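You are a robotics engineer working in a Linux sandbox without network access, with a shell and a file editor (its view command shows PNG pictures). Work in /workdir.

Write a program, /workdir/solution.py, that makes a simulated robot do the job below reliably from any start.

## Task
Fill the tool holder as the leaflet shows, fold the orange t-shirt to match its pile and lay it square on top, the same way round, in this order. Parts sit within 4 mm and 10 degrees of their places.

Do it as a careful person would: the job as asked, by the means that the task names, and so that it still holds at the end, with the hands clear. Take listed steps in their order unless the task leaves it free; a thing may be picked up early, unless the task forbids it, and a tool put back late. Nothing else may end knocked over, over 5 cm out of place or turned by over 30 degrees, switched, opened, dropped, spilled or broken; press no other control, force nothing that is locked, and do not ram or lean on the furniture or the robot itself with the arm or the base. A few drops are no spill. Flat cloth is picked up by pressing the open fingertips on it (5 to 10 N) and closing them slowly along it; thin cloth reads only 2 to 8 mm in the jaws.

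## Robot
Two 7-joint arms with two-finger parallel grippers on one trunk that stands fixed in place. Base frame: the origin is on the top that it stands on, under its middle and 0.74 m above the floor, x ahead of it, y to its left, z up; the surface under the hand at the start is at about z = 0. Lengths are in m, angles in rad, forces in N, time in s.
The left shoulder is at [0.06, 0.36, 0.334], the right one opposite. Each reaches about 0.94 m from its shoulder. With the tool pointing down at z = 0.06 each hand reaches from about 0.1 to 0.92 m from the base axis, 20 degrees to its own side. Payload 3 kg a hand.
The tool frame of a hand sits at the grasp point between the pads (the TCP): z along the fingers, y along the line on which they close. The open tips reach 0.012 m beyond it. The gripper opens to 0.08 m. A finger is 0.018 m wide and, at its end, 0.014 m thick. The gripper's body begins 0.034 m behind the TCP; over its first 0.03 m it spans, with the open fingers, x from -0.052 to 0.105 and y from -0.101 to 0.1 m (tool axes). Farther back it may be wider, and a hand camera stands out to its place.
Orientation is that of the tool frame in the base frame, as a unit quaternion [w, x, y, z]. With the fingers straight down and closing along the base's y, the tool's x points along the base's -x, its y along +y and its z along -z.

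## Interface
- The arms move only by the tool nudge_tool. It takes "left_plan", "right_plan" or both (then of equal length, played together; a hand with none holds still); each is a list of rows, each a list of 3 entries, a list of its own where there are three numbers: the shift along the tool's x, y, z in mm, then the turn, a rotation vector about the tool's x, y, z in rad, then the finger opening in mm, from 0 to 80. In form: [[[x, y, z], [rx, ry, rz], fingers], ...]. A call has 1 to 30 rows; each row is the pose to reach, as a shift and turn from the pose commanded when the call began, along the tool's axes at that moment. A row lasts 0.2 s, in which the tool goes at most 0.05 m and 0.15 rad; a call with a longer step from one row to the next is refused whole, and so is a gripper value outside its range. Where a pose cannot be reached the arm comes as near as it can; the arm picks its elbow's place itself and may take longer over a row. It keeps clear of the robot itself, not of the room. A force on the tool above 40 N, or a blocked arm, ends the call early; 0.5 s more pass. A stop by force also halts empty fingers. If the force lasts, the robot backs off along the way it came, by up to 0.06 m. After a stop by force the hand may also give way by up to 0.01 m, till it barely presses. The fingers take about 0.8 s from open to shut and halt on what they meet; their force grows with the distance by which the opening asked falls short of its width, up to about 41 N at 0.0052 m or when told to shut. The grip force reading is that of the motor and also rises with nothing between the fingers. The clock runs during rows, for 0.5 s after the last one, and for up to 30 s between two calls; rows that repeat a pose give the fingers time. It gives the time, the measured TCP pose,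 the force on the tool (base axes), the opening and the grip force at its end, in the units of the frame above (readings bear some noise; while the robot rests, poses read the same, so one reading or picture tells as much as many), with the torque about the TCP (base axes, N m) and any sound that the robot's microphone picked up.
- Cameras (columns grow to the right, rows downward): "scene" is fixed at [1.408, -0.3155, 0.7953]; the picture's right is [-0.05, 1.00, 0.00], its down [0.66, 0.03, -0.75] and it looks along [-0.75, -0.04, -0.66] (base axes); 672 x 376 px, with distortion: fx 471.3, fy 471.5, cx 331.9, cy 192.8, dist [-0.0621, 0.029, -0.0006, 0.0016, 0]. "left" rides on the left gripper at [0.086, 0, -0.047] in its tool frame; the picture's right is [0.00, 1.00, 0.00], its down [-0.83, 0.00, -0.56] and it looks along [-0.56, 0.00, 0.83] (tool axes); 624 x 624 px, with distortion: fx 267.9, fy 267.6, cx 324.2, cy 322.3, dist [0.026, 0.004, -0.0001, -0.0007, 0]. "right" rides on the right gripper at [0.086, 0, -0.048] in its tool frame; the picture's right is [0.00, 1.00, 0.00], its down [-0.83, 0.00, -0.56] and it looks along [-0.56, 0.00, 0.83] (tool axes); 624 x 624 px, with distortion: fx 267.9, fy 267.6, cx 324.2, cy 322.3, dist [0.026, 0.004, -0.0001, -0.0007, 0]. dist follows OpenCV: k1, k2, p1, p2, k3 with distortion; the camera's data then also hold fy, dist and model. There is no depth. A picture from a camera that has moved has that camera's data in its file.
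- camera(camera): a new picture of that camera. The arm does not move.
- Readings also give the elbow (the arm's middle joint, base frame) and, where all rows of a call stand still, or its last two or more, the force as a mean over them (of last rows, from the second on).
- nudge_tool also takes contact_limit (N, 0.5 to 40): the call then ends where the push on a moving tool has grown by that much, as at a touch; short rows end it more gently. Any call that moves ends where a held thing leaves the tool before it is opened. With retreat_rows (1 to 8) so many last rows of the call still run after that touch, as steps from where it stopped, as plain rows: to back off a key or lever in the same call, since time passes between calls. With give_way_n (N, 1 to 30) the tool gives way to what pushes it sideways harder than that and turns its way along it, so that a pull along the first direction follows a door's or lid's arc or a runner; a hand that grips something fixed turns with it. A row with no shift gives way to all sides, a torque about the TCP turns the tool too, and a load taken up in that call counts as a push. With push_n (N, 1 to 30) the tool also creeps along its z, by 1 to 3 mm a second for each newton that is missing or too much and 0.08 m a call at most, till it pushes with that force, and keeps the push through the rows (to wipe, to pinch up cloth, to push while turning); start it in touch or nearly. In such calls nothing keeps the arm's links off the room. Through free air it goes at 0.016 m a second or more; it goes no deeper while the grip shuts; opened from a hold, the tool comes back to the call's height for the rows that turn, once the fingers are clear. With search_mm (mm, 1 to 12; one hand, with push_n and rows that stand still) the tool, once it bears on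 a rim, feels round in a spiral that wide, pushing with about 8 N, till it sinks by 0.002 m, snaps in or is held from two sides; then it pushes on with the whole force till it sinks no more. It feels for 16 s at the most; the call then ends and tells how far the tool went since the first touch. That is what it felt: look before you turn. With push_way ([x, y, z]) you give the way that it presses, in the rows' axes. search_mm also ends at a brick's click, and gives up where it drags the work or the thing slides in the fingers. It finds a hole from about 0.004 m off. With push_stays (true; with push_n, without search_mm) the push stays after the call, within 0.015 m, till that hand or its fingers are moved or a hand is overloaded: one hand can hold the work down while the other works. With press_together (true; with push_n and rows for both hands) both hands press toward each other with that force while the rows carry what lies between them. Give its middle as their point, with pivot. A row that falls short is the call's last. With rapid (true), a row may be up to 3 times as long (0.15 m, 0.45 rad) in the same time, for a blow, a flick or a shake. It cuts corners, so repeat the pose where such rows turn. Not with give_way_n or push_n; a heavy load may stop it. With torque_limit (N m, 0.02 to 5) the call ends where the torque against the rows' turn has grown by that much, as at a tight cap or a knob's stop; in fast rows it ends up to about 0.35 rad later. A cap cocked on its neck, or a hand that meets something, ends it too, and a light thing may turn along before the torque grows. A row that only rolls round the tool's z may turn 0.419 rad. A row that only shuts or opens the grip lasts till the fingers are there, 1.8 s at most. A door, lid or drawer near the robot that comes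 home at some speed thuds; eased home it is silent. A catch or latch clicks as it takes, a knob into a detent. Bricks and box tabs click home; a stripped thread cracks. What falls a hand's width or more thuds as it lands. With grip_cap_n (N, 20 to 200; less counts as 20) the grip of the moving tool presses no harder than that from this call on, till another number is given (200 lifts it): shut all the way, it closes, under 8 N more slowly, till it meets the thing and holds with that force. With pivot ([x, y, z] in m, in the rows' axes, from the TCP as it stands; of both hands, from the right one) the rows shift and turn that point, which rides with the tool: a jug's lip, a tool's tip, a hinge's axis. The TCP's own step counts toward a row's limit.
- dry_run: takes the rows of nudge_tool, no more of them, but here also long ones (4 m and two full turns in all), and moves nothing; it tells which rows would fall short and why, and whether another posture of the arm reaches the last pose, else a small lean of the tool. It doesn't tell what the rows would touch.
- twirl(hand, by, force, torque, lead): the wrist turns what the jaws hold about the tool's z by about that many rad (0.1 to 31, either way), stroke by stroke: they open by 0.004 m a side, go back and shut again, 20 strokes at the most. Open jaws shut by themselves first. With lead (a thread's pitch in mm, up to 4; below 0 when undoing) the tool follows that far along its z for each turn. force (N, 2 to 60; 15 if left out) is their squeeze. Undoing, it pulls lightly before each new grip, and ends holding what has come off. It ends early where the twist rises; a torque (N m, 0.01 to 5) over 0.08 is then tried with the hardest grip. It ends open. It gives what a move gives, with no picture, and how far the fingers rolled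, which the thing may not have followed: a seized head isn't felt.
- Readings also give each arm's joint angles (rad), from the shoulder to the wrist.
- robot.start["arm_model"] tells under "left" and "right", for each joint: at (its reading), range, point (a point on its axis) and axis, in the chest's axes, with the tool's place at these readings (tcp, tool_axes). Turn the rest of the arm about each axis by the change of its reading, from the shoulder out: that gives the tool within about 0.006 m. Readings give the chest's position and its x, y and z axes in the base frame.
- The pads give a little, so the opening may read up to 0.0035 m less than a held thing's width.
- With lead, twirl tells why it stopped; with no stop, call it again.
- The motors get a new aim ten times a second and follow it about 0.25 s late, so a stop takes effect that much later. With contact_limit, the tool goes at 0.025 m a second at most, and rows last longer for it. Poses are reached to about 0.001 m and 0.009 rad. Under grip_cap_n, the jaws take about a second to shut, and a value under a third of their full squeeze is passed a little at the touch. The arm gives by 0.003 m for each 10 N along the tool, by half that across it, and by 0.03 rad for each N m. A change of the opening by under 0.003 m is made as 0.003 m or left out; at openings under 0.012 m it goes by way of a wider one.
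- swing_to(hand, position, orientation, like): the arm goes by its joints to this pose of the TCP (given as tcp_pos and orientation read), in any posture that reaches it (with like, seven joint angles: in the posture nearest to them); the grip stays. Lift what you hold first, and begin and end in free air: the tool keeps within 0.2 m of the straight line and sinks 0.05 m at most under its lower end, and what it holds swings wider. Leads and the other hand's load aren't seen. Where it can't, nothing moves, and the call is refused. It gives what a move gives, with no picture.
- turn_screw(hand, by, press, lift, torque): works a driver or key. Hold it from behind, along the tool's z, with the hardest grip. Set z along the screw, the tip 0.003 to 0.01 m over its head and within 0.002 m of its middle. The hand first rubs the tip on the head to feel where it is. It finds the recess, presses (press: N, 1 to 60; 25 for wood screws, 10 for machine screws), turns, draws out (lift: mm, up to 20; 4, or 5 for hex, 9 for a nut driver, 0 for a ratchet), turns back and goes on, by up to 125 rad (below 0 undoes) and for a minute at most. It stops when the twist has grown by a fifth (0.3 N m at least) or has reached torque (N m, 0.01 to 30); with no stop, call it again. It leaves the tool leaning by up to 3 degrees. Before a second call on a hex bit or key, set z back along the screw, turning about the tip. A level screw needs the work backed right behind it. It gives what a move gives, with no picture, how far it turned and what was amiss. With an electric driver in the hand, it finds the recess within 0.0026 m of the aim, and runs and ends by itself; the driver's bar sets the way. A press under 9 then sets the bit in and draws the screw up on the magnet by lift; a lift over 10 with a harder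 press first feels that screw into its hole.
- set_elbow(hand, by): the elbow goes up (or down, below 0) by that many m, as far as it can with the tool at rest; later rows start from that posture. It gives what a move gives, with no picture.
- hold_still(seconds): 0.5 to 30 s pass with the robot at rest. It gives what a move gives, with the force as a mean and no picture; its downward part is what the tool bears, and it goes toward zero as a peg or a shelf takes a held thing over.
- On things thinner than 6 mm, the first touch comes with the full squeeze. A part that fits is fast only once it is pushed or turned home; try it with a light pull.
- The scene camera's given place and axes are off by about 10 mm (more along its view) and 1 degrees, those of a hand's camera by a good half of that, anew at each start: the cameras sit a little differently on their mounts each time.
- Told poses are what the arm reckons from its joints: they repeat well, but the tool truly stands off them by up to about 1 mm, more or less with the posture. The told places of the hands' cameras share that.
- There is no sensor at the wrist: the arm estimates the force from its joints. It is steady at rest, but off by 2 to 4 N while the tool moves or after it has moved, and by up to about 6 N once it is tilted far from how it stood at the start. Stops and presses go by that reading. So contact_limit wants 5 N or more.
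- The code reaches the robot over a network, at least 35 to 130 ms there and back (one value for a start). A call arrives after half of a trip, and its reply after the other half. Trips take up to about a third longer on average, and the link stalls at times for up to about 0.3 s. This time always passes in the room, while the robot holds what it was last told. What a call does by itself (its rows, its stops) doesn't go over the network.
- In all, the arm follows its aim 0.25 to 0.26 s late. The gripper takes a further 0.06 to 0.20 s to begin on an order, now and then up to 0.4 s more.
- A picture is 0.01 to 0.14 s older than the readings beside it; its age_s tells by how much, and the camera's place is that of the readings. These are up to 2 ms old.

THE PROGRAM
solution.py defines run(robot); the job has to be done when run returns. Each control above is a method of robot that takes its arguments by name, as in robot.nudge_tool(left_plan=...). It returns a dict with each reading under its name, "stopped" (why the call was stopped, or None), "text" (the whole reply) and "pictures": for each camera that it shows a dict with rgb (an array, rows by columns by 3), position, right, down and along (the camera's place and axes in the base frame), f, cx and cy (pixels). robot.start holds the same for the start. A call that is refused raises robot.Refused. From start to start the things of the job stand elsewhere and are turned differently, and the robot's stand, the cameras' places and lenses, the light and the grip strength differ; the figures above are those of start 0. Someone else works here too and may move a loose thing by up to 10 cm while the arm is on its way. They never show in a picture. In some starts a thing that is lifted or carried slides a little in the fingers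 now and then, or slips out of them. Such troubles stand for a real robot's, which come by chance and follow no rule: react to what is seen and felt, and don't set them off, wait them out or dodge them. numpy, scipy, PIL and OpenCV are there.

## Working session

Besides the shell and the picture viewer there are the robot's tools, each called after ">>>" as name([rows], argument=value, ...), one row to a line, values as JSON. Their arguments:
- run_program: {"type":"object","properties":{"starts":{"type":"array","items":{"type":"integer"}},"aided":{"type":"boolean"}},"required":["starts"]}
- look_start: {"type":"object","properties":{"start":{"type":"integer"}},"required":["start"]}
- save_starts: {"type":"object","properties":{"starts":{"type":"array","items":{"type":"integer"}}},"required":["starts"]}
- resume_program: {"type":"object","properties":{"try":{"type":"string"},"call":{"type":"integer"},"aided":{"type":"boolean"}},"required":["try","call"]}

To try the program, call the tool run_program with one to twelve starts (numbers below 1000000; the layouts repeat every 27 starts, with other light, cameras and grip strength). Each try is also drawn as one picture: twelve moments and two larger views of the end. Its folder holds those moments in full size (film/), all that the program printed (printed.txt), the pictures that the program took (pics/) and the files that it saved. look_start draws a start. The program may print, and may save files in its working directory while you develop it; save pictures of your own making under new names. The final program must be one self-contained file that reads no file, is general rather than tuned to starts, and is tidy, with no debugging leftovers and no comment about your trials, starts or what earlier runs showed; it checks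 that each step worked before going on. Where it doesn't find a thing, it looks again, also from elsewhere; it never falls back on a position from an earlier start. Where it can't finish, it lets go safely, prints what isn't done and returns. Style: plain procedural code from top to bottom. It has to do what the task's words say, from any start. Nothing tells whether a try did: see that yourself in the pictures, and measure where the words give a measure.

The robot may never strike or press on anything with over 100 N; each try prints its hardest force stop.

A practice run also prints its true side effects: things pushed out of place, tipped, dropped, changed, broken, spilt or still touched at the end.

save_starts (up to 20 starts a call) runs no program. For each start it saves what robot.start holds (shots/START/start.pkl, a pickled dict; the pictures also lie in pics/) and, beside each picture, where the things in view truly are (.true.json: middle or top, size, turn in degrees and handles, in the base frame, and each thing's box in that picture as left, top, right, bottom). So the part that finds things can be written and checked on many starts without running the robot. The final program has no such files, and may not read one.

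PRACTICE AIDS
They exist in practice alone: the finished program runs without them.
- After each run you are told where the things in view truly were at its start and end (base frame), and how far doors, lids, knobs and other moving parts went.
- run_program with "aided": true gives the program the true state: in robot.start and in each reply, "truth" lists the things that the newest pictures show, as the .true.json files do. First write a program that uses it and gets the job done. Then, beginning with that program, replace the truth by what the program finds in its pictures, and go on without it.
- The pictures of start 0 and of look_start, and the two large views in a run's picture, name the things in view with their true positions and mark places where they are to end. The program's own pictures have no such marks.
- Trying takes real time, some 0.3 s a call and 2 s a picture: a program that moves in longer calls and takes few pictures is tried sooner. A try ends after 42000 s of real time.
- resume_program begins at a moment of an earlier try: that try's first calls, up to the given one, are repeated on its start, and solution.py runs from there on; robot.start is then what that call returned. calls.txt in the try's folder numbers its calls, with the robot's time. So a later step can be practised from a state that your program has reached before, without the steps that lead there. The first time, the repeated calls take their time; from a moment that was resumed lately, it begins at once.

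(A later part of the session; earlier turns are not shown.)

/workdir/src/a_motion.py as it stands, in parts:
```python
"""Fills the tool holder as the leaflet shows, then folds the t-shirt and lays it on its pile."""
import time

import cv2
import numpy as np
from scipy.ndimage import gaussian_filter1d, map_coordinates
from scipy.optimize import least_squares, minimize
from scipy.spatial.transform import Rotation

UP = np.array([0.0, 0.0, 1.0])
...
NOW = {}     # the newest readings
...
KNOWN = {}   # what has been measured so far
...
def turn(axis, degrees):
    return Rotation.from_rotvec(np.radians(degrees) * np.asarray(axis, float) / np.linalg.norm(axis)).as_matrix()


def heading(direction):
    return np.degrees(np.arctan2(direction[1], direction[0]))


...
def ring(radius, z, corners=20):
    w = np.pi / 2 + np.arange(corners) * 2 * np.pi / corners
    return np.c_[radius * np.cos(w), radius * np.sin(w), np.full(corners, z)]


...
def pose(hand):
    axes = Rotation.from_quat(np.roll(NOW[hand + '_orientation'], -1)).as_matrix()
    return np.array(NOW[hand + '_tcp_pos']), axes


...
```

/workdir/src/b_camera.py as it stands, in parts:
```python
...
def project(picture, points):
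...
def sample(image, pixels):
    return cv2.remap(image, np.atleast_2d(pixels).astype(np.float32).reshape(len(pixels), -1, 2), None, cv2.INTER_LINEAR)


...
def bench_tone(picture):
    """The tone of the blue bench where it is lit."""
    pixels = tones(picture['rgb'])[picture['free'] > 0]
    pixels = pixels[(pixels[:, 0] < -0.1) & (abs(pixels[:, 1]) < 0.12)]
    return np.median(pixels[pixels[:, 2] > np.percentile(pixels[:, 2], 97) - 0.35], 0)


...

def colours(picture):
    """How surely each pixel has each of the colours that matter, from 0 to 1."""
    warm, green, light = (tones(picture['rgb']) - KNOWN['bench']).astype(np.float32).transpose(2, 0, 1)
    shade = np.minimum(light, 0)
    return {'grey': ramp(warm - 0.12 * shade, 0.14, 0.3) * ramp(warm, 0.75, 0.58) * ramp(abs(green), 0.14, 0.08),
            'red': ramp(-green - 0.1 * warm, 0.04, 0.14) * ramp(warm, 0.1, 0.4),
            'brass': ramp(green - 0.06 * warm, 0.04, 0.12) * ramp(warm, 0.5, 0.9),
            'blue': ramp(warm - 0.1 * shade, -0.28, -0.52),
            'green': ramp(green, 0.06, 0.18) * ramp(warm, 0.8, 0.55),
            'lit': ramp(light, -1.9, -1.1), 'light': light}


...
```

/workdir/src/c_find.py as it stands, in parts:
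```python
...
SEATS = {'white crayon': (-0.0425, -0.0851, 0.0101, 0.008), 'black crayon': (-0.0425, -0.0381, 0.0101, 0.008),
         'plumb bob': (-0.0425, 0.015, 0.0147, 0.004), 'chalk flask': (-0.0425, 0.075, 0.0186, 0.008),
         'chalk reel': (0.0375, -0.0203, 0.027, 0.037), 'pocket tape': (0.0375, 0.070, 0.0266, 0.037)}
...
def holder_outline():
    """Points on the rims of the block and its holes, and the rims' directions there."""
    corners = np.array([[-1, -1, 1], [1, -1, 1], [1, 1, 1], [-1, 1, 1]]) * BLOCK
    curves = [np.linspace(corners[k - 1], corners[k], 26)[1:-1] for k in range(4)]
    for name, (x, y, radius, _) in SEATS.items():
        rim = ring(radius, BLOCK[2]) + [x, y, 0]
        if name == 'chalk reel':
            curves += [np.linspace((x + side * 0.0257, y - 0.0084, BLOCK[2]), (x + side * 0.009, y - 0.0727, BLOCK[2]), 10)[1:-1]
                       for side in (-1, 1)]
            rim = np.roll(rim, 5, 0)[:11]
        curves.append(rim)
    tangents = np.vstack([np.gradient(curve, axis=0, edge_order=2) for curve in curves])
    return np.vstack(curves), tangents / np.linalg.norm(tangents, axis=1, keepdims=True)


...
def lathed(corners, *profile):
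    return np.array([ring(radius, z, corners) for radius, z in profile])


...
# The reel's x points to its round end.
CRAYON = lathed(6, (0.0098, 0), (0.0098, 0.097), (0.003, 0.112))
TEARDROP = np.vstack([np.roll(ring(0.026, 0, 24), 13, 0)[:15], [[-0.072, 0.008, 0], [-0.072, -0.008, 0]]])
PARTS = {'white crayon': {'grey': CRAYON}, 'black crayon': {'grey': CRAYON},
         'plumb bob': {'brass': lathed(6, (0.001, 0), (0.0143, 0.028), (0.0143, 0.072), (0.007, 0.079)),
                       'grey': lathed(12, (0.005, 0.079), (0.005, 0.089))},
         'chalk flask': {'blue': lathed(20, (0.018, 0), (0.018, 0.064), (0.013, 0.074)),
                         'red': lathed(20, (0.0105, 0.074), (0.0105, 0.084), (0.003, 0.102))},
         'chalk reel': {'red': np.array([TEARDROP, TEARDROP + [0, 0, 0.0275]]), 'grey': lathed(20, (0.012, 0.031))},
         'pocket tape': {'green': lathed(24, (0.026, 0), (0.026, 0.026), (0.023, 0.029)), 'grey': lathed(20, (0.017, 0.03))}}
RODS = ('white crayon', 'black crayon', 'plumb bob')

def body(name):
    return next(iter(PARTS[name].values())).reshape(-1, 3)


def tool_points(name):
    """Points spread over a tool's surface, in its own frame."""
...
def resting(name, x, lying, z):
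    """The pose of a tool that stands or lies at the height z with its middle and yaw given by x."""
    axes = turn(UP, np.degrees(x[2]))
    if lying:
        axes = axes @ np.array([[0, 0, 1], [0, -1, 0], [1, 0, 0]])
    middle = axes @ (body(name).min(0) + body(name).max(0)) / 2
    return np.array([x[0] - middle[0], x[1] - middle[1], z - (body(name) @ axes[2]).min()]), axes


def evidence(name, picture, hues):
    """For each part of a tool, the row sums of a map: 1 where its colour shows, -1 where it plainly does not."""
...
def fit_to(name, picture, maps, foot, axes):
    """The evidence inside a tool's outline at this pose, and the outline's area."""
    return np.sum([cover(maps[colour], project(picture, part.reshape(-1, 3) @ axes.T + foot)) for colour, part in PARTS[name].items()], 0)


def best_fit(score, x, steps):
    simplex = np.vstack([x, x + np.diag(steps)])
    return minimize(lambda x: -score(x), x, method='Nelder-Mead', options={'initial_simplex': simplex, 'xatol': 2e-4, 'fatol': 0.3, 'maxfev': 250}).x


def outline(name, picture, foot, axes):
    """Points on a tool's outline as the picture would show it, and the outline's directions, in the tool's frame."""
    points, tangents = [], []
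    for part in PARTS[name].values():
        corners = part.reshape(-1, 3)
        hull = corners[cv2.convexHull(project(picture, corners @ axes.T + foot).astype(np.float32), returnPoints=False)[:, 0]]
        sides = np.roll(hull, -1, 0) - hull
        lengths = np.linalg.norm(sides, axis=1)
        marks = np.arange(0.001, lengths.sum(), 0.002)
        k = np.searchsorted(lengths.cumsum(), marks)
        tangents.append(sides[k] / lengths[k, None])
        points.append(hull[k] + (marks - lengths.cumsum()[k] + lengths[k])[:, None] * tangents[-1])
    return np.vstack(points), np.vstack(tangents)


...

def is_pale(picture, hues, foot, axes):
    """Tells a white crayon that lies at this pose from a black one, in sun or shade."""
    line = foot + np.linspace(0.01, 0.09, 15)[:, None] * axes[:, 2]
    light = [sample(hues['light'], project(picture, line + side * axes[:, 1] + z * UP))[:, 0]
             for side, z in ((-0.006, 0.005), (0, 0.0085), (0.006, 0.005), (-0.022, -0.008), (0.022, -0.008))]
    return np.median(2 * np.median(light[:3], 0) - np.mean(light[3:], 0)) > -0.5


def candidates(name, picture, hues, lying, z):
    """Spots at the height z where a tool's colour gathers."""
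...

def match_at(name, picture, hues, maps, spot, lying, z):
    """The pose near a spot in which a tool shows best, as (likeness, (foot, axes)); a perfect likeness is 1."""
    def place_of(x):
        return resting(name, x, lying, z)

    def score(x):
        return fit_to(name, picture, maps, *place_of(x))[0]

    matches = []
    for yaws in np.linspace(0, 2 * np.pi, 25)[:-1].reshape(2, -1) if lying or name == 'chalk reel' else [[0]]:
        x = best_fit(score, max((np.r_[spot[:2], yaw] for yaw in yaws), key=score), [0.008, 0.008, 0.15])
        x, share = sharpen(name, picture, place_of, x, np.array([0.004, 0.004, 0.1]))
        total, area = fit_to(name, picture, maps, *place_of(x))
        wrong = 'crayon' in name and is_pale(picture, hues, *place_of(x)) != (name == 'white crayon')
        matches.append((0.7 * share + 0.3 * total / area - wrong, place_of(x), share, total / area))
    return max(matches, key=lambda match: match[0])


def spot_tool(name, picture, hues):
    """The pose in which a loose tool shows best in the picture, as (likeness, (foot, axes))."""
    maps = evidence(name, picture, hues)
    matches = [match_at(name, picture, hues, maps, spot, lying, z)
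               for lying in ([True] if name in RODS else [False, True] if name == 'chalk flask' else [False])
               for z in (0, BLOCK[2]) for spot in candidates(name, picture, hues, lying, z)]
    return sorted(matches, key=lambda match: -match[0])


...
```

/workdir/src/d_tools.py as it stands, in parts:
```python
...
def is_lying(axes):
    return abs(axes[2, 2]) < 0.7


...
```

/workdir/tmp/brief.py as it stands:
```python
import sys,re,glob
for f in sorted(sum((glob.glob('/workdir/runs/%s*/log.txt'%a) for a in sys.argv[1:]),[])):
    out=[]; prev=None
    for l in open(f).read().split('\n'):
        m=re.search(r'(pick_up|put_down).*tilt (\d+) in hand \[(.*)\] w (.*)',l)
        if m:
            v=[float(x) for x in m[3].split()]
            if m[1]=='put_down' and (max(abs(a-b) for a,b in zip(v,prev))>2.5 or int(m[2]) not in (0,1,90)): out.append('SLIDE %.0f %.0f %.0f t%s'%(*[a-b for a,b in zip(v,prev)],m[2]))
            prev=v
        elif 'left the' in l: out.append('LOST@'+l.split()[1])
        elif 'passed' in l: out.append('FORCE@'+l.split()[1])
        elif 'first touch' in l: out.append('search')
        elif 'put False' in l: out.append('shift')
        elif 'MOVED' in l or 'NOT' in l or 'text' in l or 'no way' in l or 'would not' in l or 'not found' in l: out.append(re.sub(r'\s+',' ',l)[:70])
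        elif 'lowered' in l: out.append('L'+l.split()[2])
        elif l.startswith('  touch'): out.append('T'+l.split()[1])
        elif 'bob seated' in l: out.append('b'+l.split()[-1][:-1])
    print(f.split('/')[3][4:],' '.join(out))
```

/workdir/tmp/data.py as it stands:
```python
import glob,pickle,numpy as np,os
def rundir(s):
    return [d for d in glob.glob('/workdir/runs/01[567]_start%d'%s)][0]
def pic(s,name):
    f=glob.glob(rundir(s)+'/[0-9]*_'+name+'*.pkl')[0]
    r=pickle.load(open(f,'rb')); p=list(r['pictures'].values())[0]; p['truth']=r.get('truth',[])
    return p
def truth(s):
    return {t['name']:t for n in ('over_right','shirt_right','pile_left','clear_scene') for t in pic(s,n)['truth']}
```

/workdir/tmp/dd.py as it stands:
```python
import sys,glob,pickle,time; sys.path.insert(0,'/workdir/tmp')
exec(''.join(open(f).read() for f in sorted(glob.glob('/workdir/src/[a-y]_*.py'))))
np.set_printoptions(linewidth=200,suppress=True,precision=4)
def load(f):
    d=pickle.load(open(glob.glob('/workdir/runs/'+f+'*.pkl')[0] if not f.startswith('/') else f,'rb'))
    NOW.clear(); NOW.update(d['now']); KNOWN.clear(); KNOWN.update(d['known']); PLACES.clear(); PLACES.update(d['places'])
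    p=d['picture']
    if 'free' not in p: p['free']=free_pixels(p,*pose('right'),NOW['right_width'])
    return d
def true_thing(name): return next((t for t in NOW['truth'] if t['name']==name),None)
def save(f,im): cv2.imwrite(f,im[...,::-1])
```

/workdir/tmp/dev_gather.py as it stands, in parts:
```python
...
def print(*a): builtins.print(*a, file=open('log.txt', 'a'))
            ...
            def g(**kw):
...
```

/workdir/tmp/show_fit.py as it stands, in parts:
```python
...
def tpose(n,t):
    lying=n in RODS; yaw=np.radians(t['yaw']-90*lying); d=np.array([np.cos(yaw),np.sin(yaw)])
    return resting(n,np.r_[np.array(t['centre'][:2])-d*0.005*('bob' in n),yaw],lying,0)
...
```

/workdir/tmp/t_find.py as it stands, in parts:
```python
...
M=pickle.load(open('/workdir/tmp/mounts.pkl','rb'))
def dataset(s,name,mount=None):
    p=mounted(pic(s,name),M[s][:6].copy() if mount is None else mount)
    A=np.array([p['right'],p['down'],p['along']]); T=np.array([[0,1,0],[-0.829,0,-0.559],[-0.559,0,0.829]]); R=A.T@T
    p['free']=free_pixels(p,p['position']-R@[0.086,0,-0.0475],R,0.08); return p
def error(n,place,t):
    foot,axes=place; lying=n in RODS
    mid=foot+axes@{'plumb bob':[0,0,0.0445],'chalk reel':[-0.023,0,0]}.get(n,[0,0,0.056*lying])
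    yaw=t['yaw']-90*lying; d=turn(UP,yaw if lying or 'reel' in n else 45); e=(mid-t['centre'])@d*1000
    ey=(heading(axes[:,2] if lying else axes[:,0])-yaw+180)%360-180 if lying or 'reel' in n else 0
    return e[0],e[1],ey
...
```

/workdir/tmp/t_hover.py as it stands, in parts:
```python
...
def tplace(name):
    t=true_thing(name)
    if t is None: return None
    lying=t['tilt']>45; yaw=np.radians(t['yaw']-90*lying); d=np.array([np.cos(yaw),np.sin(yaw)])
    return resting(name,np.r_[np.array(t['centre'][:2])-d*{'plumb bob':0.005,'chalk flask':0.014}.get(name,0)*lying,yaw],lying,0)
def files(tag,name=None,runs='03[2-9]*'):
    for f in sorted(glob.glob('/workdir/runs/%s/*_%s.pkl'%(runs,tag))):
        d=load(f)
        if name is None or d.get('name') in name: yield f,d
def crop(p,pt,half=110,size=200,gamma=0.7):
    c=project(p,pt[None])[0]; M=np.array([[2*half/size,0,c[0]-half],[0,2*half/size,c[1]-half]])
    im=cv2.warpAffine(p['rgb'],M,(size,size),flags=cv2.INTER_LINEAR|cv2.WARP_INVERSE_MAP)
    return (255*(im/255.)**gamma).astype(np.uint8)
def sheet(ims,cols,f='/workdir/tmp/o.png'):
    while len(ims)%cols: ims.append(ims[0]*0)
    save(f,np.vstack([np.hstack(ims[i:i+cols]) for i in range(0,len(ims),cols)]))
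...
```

View /workdir/tmp/o.png

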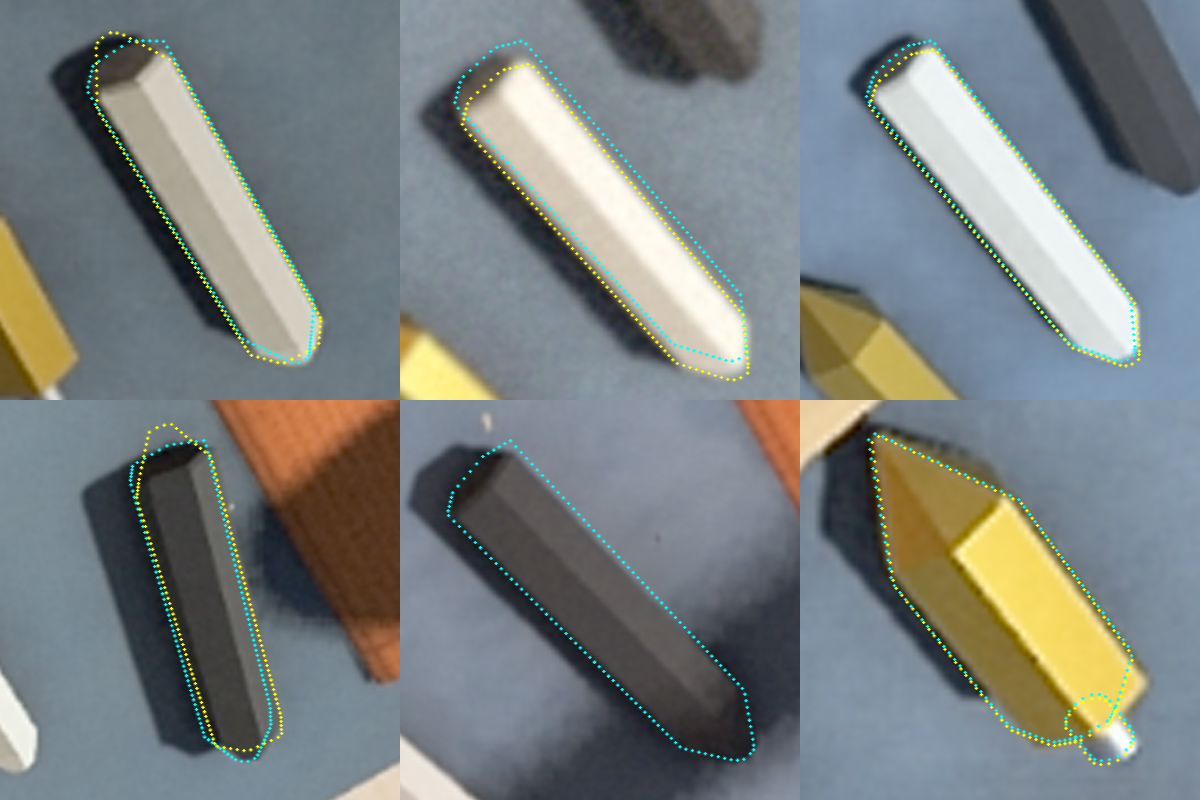

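```bash
cd /workdir; python3 - <<'EOF'
s=open('src/c_find.py').read()
a=s.index('def outline('); b=s.index('def is_pale(')
s=s[:a]+'''@cache
def wireframe(name):
    """Points along the edges of a tool's parts, the edges' directions and the normals of the faces on their two sides."""
    rows = []
    for part in PARTS[name].values():
        hull = ConvexHull(part.reshape(-1, 3))
        for face, k in np.ndindex(hull.neighbors.shape):
            a, b = hull.points[np.delete(hull.simplices[face], k)]
            normals, length = hull.equations[[face, hull.neighbors[face, k]], :3], np.linalg.norm(b - a)
            if face < hull.neighbors[face, k] and normals[0] @ normals[1] < 0.999:
                rows += [(a + t * (b - a), (b - a) / length, *normals) for t in np.arange(0.5, 1 + length // 0.003) / (1 + length // 0.003)]
    return np.array(rows).transpose(1, 0, 2)


def edge_fit(name, picture, edges, poses):
    """For each of some nearby poses, how well the tool's outline and creases lie on the picture's edges; 1 is perfect."""
    points, tangents, *normals = wireframe(name)
    foot, axes = poses[len(poses) // 2]
    one, other = ((((picture['place'] - foot) @ axes - points) * normal).sum(1) > 0 for normal in normals)
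    shown = (one != other) | (one & ((normals[0] * normals[1]).sum(1) < 0.93))
    points, tangents = points[shown], tangents[shown]
    along = (project(picture, (points + 1e-3 * tangents) @ axes.T + foot) - project(picture, points @ axes.T + foot)) @ [1, 1j]
    found = sample(edges, project(picture, np.array([points @ axes.T + foot for foot, axes in poses])))
    return -((found @ [1, -1j]) @ (along ** 2 / abs(along))).real / abs(along).sum()


'''+s[b:]
a=s.index('def match_at('); b=s.index('def spot_tool(')
s=s[:a]+'''def match_near(name, picture, hues, maps, place_of, x, leeway):
    """The pose place_of(x + change) that fits best by edges and colours, as (likeness, pose); a perfect likeness is 1."""
    def likeness(x):
        total, area = fit_to(name, picture, maps, *place_of(x))
        return 0.7 * edge_fit(name, picture, hues['edges'], [place_of(x)])[0] + 0.3 * total / area

    near = x + np.array(list(product(*[np.linspace(-1, 1, count) for count in (17, 11, 7)]))) * leeway
    fits = edge_fit(name, picture, hues['edges'], [place_of(x) for x in near])
    x = best_fit(likeness, max(near[np.argsort(-fits)[:12]], key=likeness), leeway / 8)
    return likeness(x), place_of(x)


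def match_at(name, picture, hues, maps, spot, lying, z):
    """The pose near a spot in which a tool shows best, as (likeness, (foot, axes))."""
    def coverage(x):
        return fit_to(name, picture, maps, *resting(name, x, lying, z))[0]

    matches = []
    for yaws in np.linspace(0, 2 * np.pi, 25)[:-1].reshape(2, -1) if lying or name == 'chalk reel' else [[0]]:
        rough = best_fit(coverage, max((np.r_[spot[:2], yaw] for yaw in yaws), key=coverage), [0.008, 0.008, 0.15])
        score, place = match_near(name, picture, hues, maps, lambda x: resting(name, rough + turn(UP, np.degrees(rough[2])) @ x, lying, z),
                                  np.zeros(3), np.array([0.009, 0.005, 0.06]))
        matches.append((score - ('crayon' in name and is_pale(picture, hues, *place) != (name == 'white crayon')), place))
    return sorted(matches, key=lambda match: -match[0])


'''+s[b:]
s=s.replace("matches = [match_at(name, picture, hues, maps, spot, lying, z)\n","matches = [m\n").replace("for spot in candidates(name, picture, hues, lying, z)]","for spot in candidates(name, picture, hues, lying, z) for m in match_at(name, picture, hues, maps, spot, lying, z)]")
s=s.replace("lathed(20, (0.012, 0.031))","lathed(20, (0.012, 0.0275), (0.012, 0.031))").replace("lathed(20, (0.017, 0.03))","lathed(20, (0.017, 0.029), (0.017, 0.03))")
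s=s.replace("'xatol': 2e-4, 'fatol': 0.3,","'xatol': 2e-4, 'fatol': 1,")
open('src/c_find.py','w').write(s)
s=open('src/a_motion.py').read()
s=s.replace("import time\n","import time\nfrom functools import cache\nfrom itertools import product\n").replace("from scipy.spatial.transform","from scipy.spatial import ConvexHull\nfrom scipy.spatial.transform")
open('src/a_motion.py','w').write(s)
s=open('src/b_camera.py').read()
s=s.replace('''def colours(picture):''','''def edge_map(picture):
    """Where edges run, faint or strong, as vectors of a length near 1 at twice the angle of the edges' normals."""
    image = np.log(cv2.GaussianBlur(picture['rgb'].astype(np.float32), (0, 0), 0.9) + 12)
    image = 2 * image - image.mean(2, keepdims=True)
    slopes = (cv2.Sobel(image, -1, 1, 0) + 1j * cv2.Sobel(image, -1, 0, 1)) / 8
    power = (abs(slopes) ** 2).sum(2)
    doubled = (slopes ** 2).sum(2) / (0.4 * power + 1.2 * cv2.GaussianBlur(power, (0, 0), 2) + 0.001) * picture['free']
    return np.dstack([doubled.real, doubled.imag]).astype(np.float32)


def colours(picture):''').replace("'light': light}","'light': light, 'edges': edge_map(picture)}")
open('src/b_camera.py','w').write(s)
EOF
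cat > tmp/t_find2.py <<'EOF'
from t_find import *
E={n:[] for n in SEATS}
for s in (map(int,sys.argv[2:]) if sys.argv[2:] else range(26)):
    T=truth(s); KNOWN['holder']=M[s][6:]; KNOWN['bench']=bench_tone(dataset(s,'over'))
    p=dataset(s,sys.argv[1]); hues=colours(p); line='%2d'%s; t0=time.time()
    for n in SEATS:
        ms=spot_tool(n,p,hues)
        if not ms: line+=' | none'+' '*15; continue
        e=error(n,ms[0][1],T[n]); other=max([m[0] for m in ms if np.hypot(*error(n,m[1],T[n])[:2])>15 or abs(error(n,m[1],T[n])[2])>90]+[0])
        bad=np.hypot(*e[:2])>4 or abs(e[2])>4
        line+=' | %2.0f %2.0f%s'%(100*ms[0][0],100*other,' !%.0f %.0f %.0f'%e if bad else '')
        if not bad: E[n].append(e)
    print(line,'%.0fs'%(time.time()-t0))
for n in E:
    if E[n]: print(n,len(E[n]),np.round(np.median(E[n],0),1),np.round(np.std(E[n],0),1))
EOF
cd tmp; python3 t_find2.py over 0 3 5 20 22
```

```text
 0 | 60 54 | 69 64 !-1 -4 0 | 33 25 | 56  0 | 75 35 | 72  0 5s
 3 | 65 59 !-4 -5 0 | 70 65 !-6 -5 1 | 41 35 | 45  0 !1 -4 0 | 80 39 | 71  0 4s
 5 | 61 56 !-1 -7 -0 | 53 51 | 44 38 !3 -3 2 | 49  0 !3 -4 0 | 72 35 | 65  0 !2 -3 0 5s
20 | 55 51 | 50 50 !-228 -131 -97 | 46 39 | 39 28 !2 -4 0 | 80 43 | 68  0 5s
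22 | 60 56 | 41 41 !-317 -101 -101 | 45 36 | 45  0 | 81 41 | 65  0 5s
white crayon 3 [0.8 0.4 0.6] [0.8 0.7 0.1]
black crayon 1 [ 2.1 -0.8  0.2] [0. 0. 0.]
plumb bob 4 [ 1.2 -1.5  0.2] [0.4 0.2 1. ]
chalk flask 2 [ 1.7 -2.2  0. ] [0.  0.8 0. ]
chalk reel 5 [-0.2 -0.   0.8] [1.3 0.5 0.6]
pocket tape 4 [ 0.6 -1.3  0. ] [0.6 0.8 0. ]
```

```bash
cd /workdir/tmp; cat > show2.py <<'EOF'
from t_find import *; from geo import save
from show_fit import tpose
def wire(n,p,foot,axes):
    points, tangents, *normals = wireframe(n)
    one, other = ((((p['place'] - foot) @ axes - points) * normal).sum(1) > 0 for normal in normals)
    return points[(one != other) | (one & ((normals[0] * normals[1]).sum(1) < 0.93))]@axes.T+foot
def tile(p,n,places,size=400,img=None):
    uv=project(p,tool_points(n)@places[0][1].T+places[0][0]); mid=(uv.max(0)+uv.min(0))/2; sc=size/(np.ptp(uv,axis=0).max()*1.25)
    A=np.array([[sc,0,size/2-sc*mid[0]],[0,sc,size/2-sc*mid[1]]])
    im=cv2.warpAffine((255*(p['rgb']/255.)**0.6).astype(np.uint8) if img is None else img,A,(size,size),flags=cv2.INTER_CUBIC)
    for place,col in zip(places,((0,255,255),(255,0,0))):
        for q in project(p,wire(n,p,*place))@A[:,:2].T+A[:,2]: cv2.circle(im,tuple(np.round(q*8).astype(int)),8,col,-1,cv2.LINE_AA,3)
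    return im
if __name__=='__main__':
    ims=[];es=[]
    for a in sys.argv[2:]:
        s,k=map(int,a.split(':')); n=list(SEATS)[k]
        T=truth(s); KNOWN['holder']=M[s][6:]; KNOWN['bench']=bench_tone(dataset(s,'over')); p=dataset(s,sys.argv[1]); hues=colours(p)
        pl=[tpose(n,T[n]),spot_tool(n,p,hues)[0][1]]
        ims.append(tile(p,n,pl,300)); es.append(tile(p,n,pl,300,np.clip(np.dstack([np.linalg.norm(hues['edges'],axis=2)*200]*3),0,255).astype(np.uint8)))
    save('/workdir/tmp/o.png',np.vstack([np.hstack(ims),np.hstack(es)]))
EOF
python3 show2.py over 3:0 3:1 0:2 3:3
```

```text
(no output)
```

View /workdir/tmp/o.png

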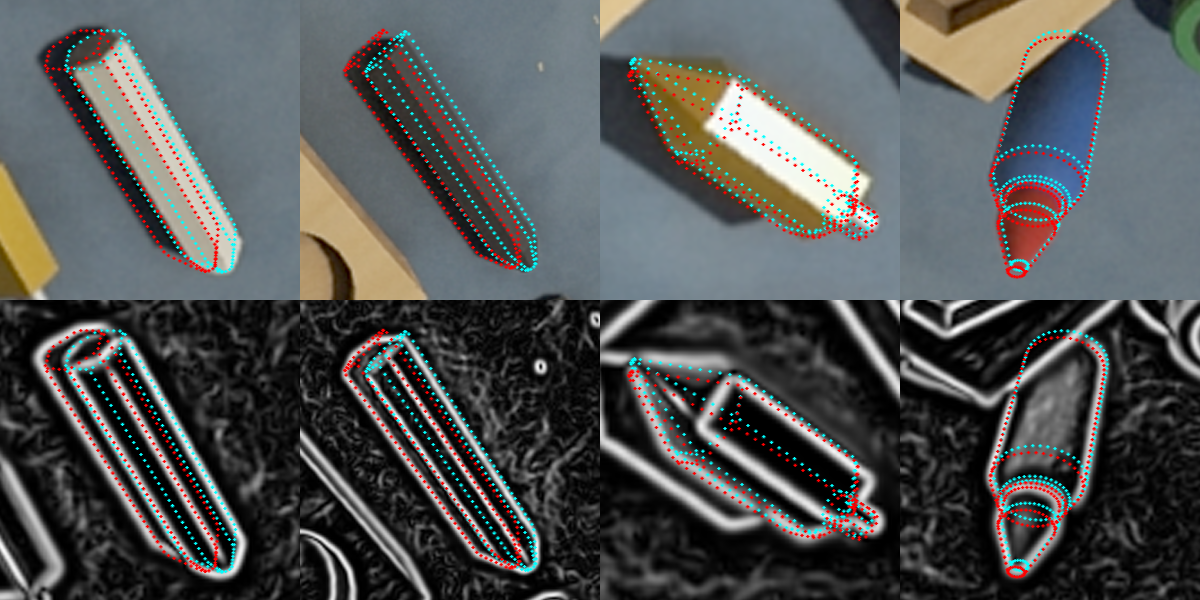

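```bash
cd /workdir/tmp; cat > show3.py <<'EOF'
from t_hover import *
def wire(n,p,foot,axes):
    points, tangents, *normals = wireframe(n)
    one, other = ((((p['place'] - foot) @ axes - points) * normal).sum(1) > 0 for normal in normals)
    return points[(one != other) | (one & ((normals[0] * normals[1]).sum(1) < 0.93))]@axes.T+foot
def tile(p,n,places,size=400,img=None):
    uv=project(p,tool_points(n)@places[0][1].T+places[0][0]); mid=(uv.max(0)+uv.min(0))/2; sc=size/(np.ptp(uv,axis=0).max()*1.25)
    A=np.array([[sc,0,size/2-sc*mid[0]],[0,sc,size/2-sc*mid[1]]])
    im=cv2.warpAffine((255*(p['rgb']/255.)**0.6).astype(np.uint8) if img is None else img,A,(size,size),flags=cv2.INTER_CUBIC)
    for place,col in zip(places,((0,255,255),(255,0,0))):
        for q in project(p,wire(n,p,*place))@A[:,:2].T+A[:,2]: cv2.circle(im,tuple(np.round(q*8).astype(int)),8,col,-1,cv2.LINE_AA,3)
    return im
if __name__=='__main__':
    ims=[]
    for n in ['white crayon','plumb bob','chalk flask','chalk reel','pocket tape']:
        k=0
        for f,d in files('pick_up',[n],'034_start1[0149]'):
            if NOW['right_width']>2*SEATS[n][2]+0.004 and k<2:
                ims.append(tile(d['picture'],n,[tplace(n)],300)); k+=1
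                if k==1: print(true_thing(n))
    sheet(ims,5)
EOF
python3 show3.py
```

```text
{'name': 'white crayon', 'centre': [0.744, -0.264, 0.009], 'size': [0.02, 0.017, 0.112], 'yaw': 130.0, 'tilt': 90, 'foot_top_z': [0.0, 0.017]}
{'name': 'plumb bob', 'centre': [0.75, -0.335, 0.013], 'size': [0.029, 0.025, 0.089], 'yaw': 138.0, 'tilt': 90, 'foot_top_z': [0.0, 0.025]}
{'name': 'chalk flask', 'centre': [0.866, -0.541, 0.051], 'size': [0.036, 0.036, 0.102], 'yaw': 138.0, 'tilt': 0, 'foot_top_z': [0.0, 0.102]}
{'name': 'chalk reel', 'centre': [0.861, -0.289, 0.016], 'size': [0.098, 0.052, 0.032], 'yaw': 144.0, 'tilt': 0, 'foot_top_z': [0.0, 0.032]}
{'name': 'pocket tape', 'centre': [0.837, -0.404, 0.015], 'size': [0.052, 0.052, 0.03], 'yaw': 118.0, 'tilt': 0, 'foot_top_z': [0.0, 0.03]}
```

View /workdir/tmp/o.png

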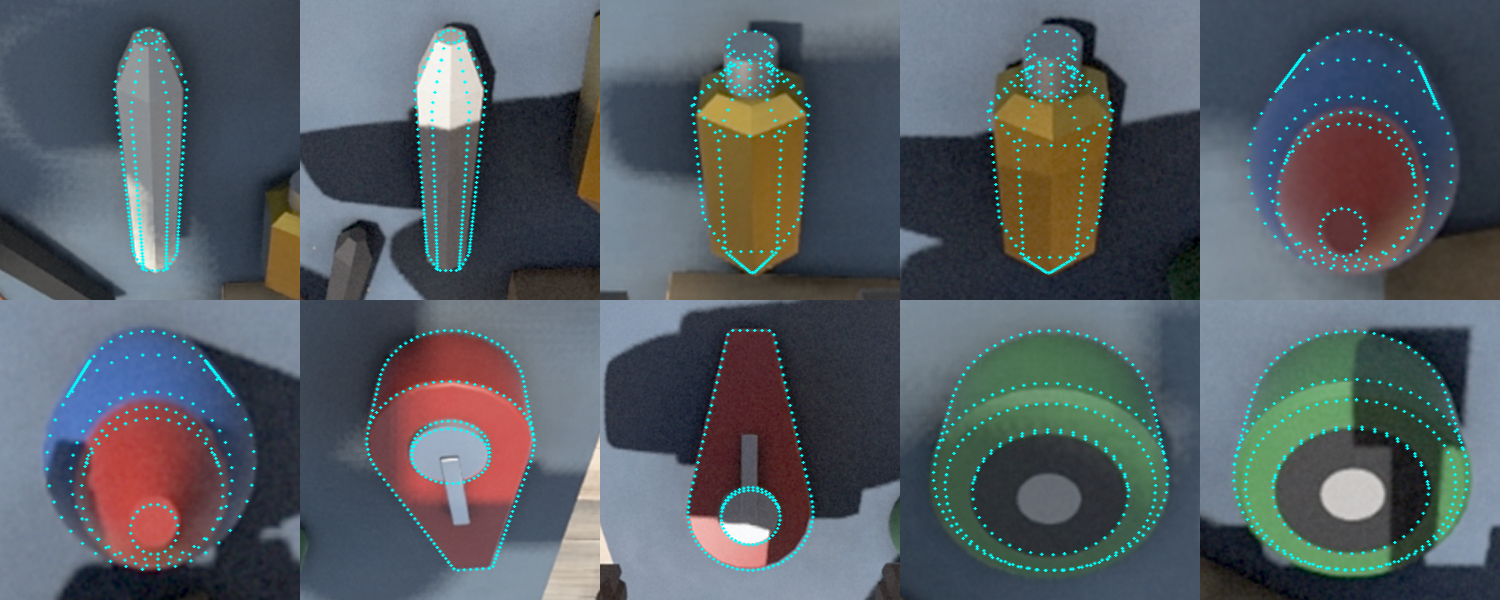

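```bash
cd /workdir; python3 - <<'EOF'
s=open('src/a_motion.py').read()
s=s.replace("w = np.pi / 2 + np.arange(corners) * 2 * np.pi / corners","w = np.arange(corners) * 2 * np.pi / corners")
open('src/a_motion.py','w').write(s)
s=open('src/c_find.py').read()
s=s.replace("rim = np.roll(rim, 5, 0)[:11]","rim = rim[:11]").replace("np.roll(ring(0.026, 0, 24), 13, 0)[:15]","np.roll(ring(0.026, 0, 24), 7, 0)[:15]")
s=s.replace("z - (body(name) @ axes[2]).min()]), axes","z - 0.87 ** (name in RODS) * (body(name) @ axes[2]).min()]), axes")
open('src/c_find.py','w').write(s)
EOF
cat > tmp/t_shape.py <<'EOF'
from t_hover import *
import t_find, show_fit
def shape(n,v):
    if 'crayon' in n: return {'grey':lathed(6,(v[0],0),(v[0],v[1]),(v[2],0.112))}
    if 'bob' in n: return {'brass':lathed(6,(0.001,0),(v[0],v[1]),(v[0],v[2]),(v[3],v[4])),'grey':lathed(12,(v[5],v[4]),(v[5],0.089))}
    if 'flask' in n: return {'blue':lathed(20,(0.018,0),(0.018,v[0]),(v[1],v[2])),'red':lathed(20,(v[3],v[2]),(v[3],v[4]),(v[5],0.102))}
    if 'tape' in n: return {'green':lathed(24,(0.026,0),(0.026,v[0]),(v[1],v[2])),'grey':lathed(20,(v[3],0.029),(v[3],0.03))}
V={'white crayon':[0.0098,0.097,0.003],'plumb bob':[0.0143,0.028,0.074,0.009,0.079,0.005],'chalk flask':[0.064,0.013,0.074,0.0115,0.084,0.003],'pocket tape':[0.026,0.023,0.029,0.017]}
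for n,v in V.items():
    D=[]
    for f,d in files('pick_up',[n]):
        if NOW['right_width']>2*SEATS[n][2]+0.004 and tplace(n) and true_thing(n)['tilt'] in (0,90) and len(D)<12:
            foot,axes=tplace(n); lying=is_lying(axes); mid=foot+axes@(body(n).min(0)+body(n).max(0))/2
            D.append([d['picture'],edge_map(d['picture']),np.r_[mid[:2],np.radians(heading(axes[:,2] if lying else axes[:,0]))],lying])
    for s in range(0,26,3):
        for view in ('over','holder0')[:1]:
            p=t_find.dataset(s,view); foot,axes=show_fit.tpose(n,t_find.truth(s)[n]); lying=is_lying(axes); mid=foot+axes@(body(n).min(0)+body(n).max(0))/2
            D.append([p,edge_map(p),np.r_[mid[:2],np.radians(heading(axes[:,2] if lying else axes[:,0]))],lying])
    v=np.array(v)
    def use(v): PARTS[n]=shape(n,v); wireframe.cache_clear()
    def total(): return np.mean([edge_fit(n,p,e,[resting(n,x,l,0)])[0] for p,e,x,l in D])
    for it in range(3):
        use(v)
        for d in D:
            p,e,x,l=d; near=x+np.array(list(product(*[np.linspace(-1,1,7)]*2,[0])))*0.002*(it==0)
            x=near[edge_fit(n,p,e,[resting(n,y,l,0) for y in near]).argmax()]
            d[2]=best_fit(lambda x: edge_fit(n,p,e,[resting(n,x,l,0)])[0],x,[5e-4,5e-4,0.01])
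        for k in range(len(v)):
            opts=v[k]+np.arange(-8,9)*(0.0005 if v[k]>0.02 else 0.0002); sc=[]
            for o in opts: w=v.copy(); w[k]=o; use(w); sc.append(total())
            v[k]=opts[np.argmax(sc)]
        use(v); print(n,len(D),np.round(v,4),round(total(),3))
EOF
cd tmp; python3 t_shape.py
```

```text
white crayon 21 [0.0102 0.096  0.003 ] 0.793
white crayon 21 [0.0102 0.096  0.003 ] 0.799
white crayon 21 [0.0102 0.096  0.003 ] 0.799
plumb bob 21 [0.0145 0.024  0.074  0.009  0.08   0.0064] 0.506
plumb bob 21 [0.0147 0.022  0.0745 0.0088 0.08   0.0064] 0.572
plumb bob 21 [0.0147 0.022  0.0745 0.0088 0.08   0.0064] 0.576
chalk flask 21 [0.066  0.0116 0.076  0.0115 0.0805 0.003 ] 0.622
chalk flask 21 [0.0665 0.0116 0.0765 0.0115 0.0805 0.003 ] 0.635
chalk flask 21 [0.0665 0.0116 0.0775 0.0115 0.0805 0.003 ] 0.639
pocket tape 21 [0.028  0.0205 0.0285 0.017 ] 0.762
pocket tape 21 [0.0275 0.0175 0.0285 0.0168] 0.811
pocket tape 21 [0.0275 0.0159 0.0285 0.0168] 0.814
```

```bash
cd /workdir; python3 - <<'EOF'
s=open('src/c_find.py').read()
a=s.index('CRAYON = lathed'); b=s.index("RODS = (")
s=s[:a]+'''CRAYON = lathed(6, (0.0101, 0), (0.0101, 0.096), (0.003, 0.112))
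TEARDROP = np.vstack([np.roll(ring(0.026, 0, 24), 7, 0)[:15], [[-0.072, 0.008, 0], [-0.072, -0.008, 0]]])
PARTS = {'white crayon': {'grey': CRAYON}, 'black crayon': {'grey': CRAYON},
         'plumb bob': {'brass': lathed(6, (0.001, 0), (0.0146, 0.022), (0.0146, 0.0745), (0.009, 0.08)),
                       'grey': lathed(12, (0.0064, 0.08), (0.0064, 0.089))},
         'chalk flask': {'blue': lathed(20, (0.018, 0), (0.018, 0.0665), (0.0116, 0.077)),
                         'red': lathed(20, (0.0115, 0.077), (0.0115, 0.081), (0.003, 0.102))},
         'chalk reel': {'red': np.array([TEARDROP, TEARDROP + [0, 0, 0.0275]]), 'grey': lathed(20, (0.012, 0.0275), (0.012, 0.029))},
         'pocket tape': {'green': lathed(24, (0.026, 0), (0.026, 0.028)), 'grey': lathed(20, (0.0168, 0.0285), (0.0168, 0.03))}}
'''+s[b:]
s=s.replace("0.87 ** (name in RODS)","0.85 ** (name in RODS)")
open('src/c_find.py','w').write(s)
EOF
cd tmp; python3 t_find2.py over
```

```text
 0 | 93 82 | 80 68 | 44 31 | 59  0 | 77 37 | 78  0 5s
 1 | 88 79 | 76 68 | 61 50 | 56  0 | 78 42 | 78  0 4s
 2 | 87 76 | 75 67 | 63 52 | 55  0 | 83 33 | 77  0 4s
 3 | 90 82 | 90 80 | 60 51 | 48  0 | 82 39 | 78  0 4s
 4 | 82 71 !4 0 0 | 75 64 | 55 47 | 55  0 | 72 35 | 71  0 6s
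 5 | 81 73 | 77 68 | 57 50 | 51  0 | 72 35 | 72  0 5s
 6 | 89 80 | 74 65 | 62 53 | 44 32 | 80 44 | 69  0 5s
 7 | 91 82 | 82 74 | 53 42 | 56  0 | 76 42 | 77  0 5s
 8 | 83 74 | 76 67 | 60 51 | 51 23 | 78 42 | 75  0 5s
 9 | 94 85 | 80 71 | 64 53 | 55  0 | 83 41 | 81  0 5s
10 | 88 79 | 86 75 | 63 52 | 42 42 | 77 37 | 79  0 5s
11 | 87 78 | 78 70 | 58 50 | 51  0 | 79 39 | 78  0 4s
12 | 90 79 | 77 66 | 60 49 | 58  0 | 75 37 | 77  0 6s
13 | 85 77 | 78 70 | 59 49 | 43  0 | 79 33 | 75  0 4s
14 | 87 78 !5 -1 -0 | 69 61 | 58 46 | 46  0 | 75 34 | 76  0 5s
15 | 89 77 | 83 74 | 62 50 | 60  0 | 79 41 | 81  0 4s
16 | 89 76 !5 2 -0 | 82 72 | 61 51 | 48  0 | 77 41 | 76  0 5s
17 | 78 68 | 69 59 | 58 46 | 41  0 | 78 35 | 76  0 5s
18 | 89 76 !5 -1 0 | 75 64 | 57 47 | 53  0 | 77 42 | 78  0 4s
19 | 82 74 | 71 65 | 57 44 | 48  0 | 78 39 | 77  0 5s
20 | 77 71 | 54 54 !-227 -127 83 | 58 48 | 43 29 | 82 43 | 76  0 5s
21 | 90 78 | 81 67 | 60 48 | 61  0 | 77 37 | 79  0 5s
22 | 82 75 | 48 48 !-316 -101 -102 | 56 49 | 47  0 | 81 41 | 71  0 5s
23 | 91 79 | 73 63 | 61 50 | 51  0 | 73 35 | 75  0 5s
24 | 82 71 !6 0 -0 | 73 64 | 60 50 | 53  0 | 77 38 | 74  0 5s
25 | 89 78 | 75 65 | 63 52 | 51  0 | 80 39 | 77  0 5s
white crayon 21 [0.9 0.  0.3] [1.3 0.9 0.4]
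black crayon 24 [0.8 0.  0.1] [1.  0.8 0.3]
plumb bob 26 [ 0.2 -0.6  0.1] [0.8 1.  0.5]
chalk flask 26 [ 0.4 -0.3  0. ] [1.  1.1 0. ]
chalk reel 26 [-0.1 -0.6  0.3] [1.2 1.  0.6]
pocket tape 26 [ 0.6 -0.5  0. ] [0.9 1.  0. ]
```

```bash
cd /workdir/tmp; cat > a.py <<'EOF'
from t_find import *; from geo import save
from show_fit import tpose
ims=[]
for s,n in ((20,'black crayon'),(22,'black crayon'),(10,'chalk flask')):
    T=truth(s); KNOWN['holder']=M[s][6:]; KNOWN['bench']=bench_tone(dataset(s,'over')); p=dataset(s,'over'); hues=colours(p)
    im=p['rgb'].copy(); g=(np.dstack([hues[next(iter(PARTS[n]))]]*3)*255).astype(np.uint8)
    for c in candidates(n,p,hues,n in RODS,0): cv2.circle(g,tuple(project(p,c[None])[0].astype(int)),6,(255,0,0),2)
    ms=spot_tool(n,p,hues)
    for m,col in zip(ms[:2],((255,0,0),(255,255,0))):
        cv2.polylines(im,[cv2.convexHull(project(p,tool_points(n)@m[1][1].T+m[1][0]).astype(np.int32))],True,col,1)
    pl=tpose(n,T[n]); print([round(m[0],2) for m in ms[:5]],[(round(m[0],2),np.round(error(n,m[1],T[n]))) for m in match_at(n,p,hues,evidence(n,p,hues),pl[0]+pl[1][:,2]*0.05,n in RODS,0)])
    ims.append(cv2.resize(np.vstack([im[:500],g[:500]]),None,fx=0.7,fy=0.7,interpolation=cv2.INTER_AREA))
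save('/workdir/tmp/o.png',np.hstack(ims))
EOF
python3 a.py
```

```text
[np.float64(0.54), np.float64(0.54), np.float64(0.0), np.float64(0.0), np.float64(0.0)] [(np.float64(0.8), array([ 0., -1.,  0.])), (np.float64(0.73), array([ -10.,   -1., -180.]))]
[np.float64(0.48), np.float64(0.47), np.float64(0.05), np.float64(0.04), np.float64(0.01)] [(np.float64(0.77), array([-2.,  1.,  0.])), (np.float64(0.67), array([ -10.,    1., -180.]))]
[np.float64(0.42), np.float64(0.42), np.float64(0.22)] [(np.float64(0.42), array([-0., -1.,  0.]))]
```

View /workdir/tmp/o.png

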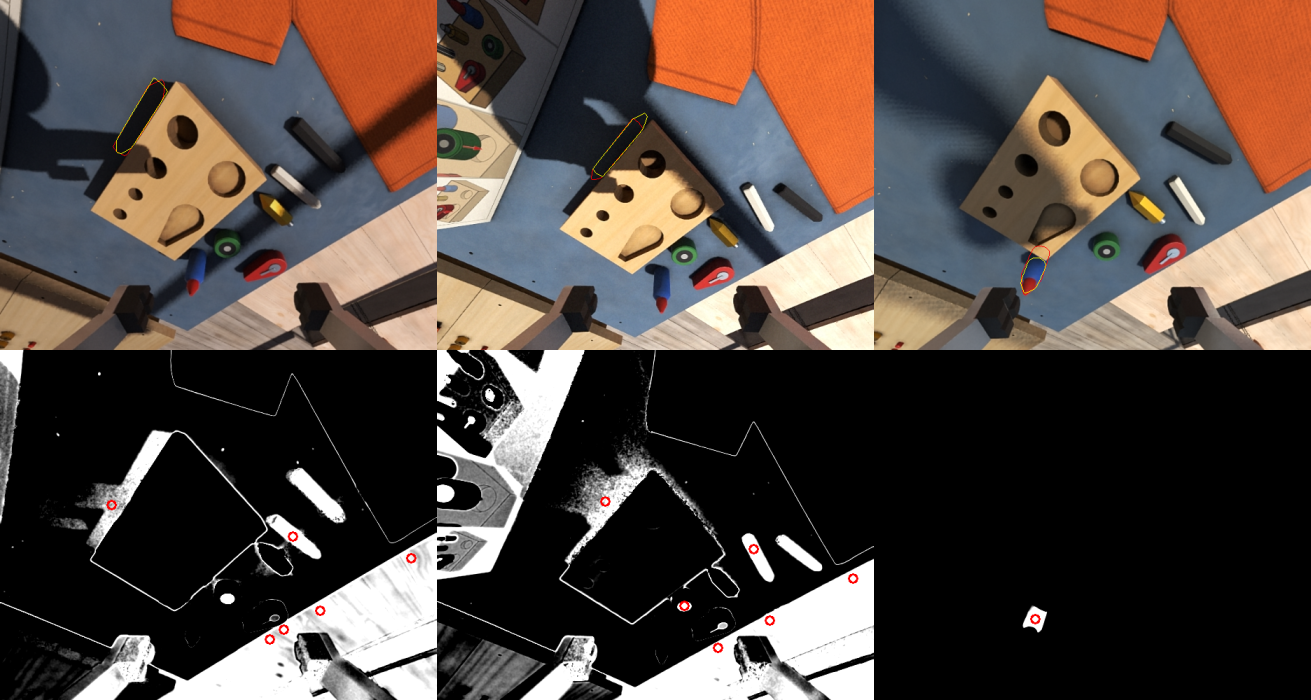

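```bash
cd /workdir; python3 tmp/brief.py 032 033 034 | sed 's/text [^]]*\]//g' | cut -c1-260; cat > tmp/a.py <<'EOF'
from t_hover import *
ims=[]
for n in SEATS:
    k=0
    for f,d in files('put_down',[n],'034_start1[019]'):
        if k<2: ims.append(crop(d['picture'],pose('right')[0],170,230)); k+=1
ims=ims[::2]+ims[1::2]
sheet(ims,6)
EOF
cd tmp; python3 a.py
```

```text
start1 SLIDE -3 0 0 t0 L1.1 SLIDE -3 0 -1 t1 L1.3 L15.6 b2 L0.2 shift L0.2 L1.4 T0.1 L0.8 T0.5
start10 L0.6 L1.1 L22.1 b5 L-0.7 L-1.0 T0.0 L-0.3 T0.4
start11 L1.1 L0.2 L18.9 b4 L-0.2 L0.1 T1.0 L0.1 T1.2
start12 L0.4  text 51.0 ['right hand out of reach, approached as far as the arm can  text 54.4 ['right hand out of reach, approached as far as the arm can  text 55.9 ['right hand out of reach, approached as far as the arm can  text 57.7 ['right hand out of rea
start13 L1.3 LOST@56.3  MOVED black crayon 0.008 5 shift L1.1  MOVED black crayon 0.023 15 L0.6 L15.0 b2 L-1.2 L1.2 T0.2 L-0.2 T0.7
start14 search L0.1 L0.4 L14.5 b2 L-0.1 L0.2 T0.0 L0.0 T0.3
start15 L1.2 L0.3 the plumb bob would not go into its seat
start16 L1.5 L0.8  MOVED plumb bob 0.074 2 L22.1 plumb bob NOT seated ([0.002, 0.094], 'tilt', 11) there is no way to take the plumb bob
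start17  , 'tilt', 180) there is no way to take the white crayon
start18 L0.5 L0.3 L13.4 b2 L0.8 L-0.6 T-0.8 L-0.5 T-0.1
start19 L0.4 L0.5 L21.7 b6 L0.4 L1.2 T-0.3 L0.1 T0.4
start5 L1.3 L1.1 L14.8 b2 L0.7 L0.5 T0.6 L-0.4 T0.9
```

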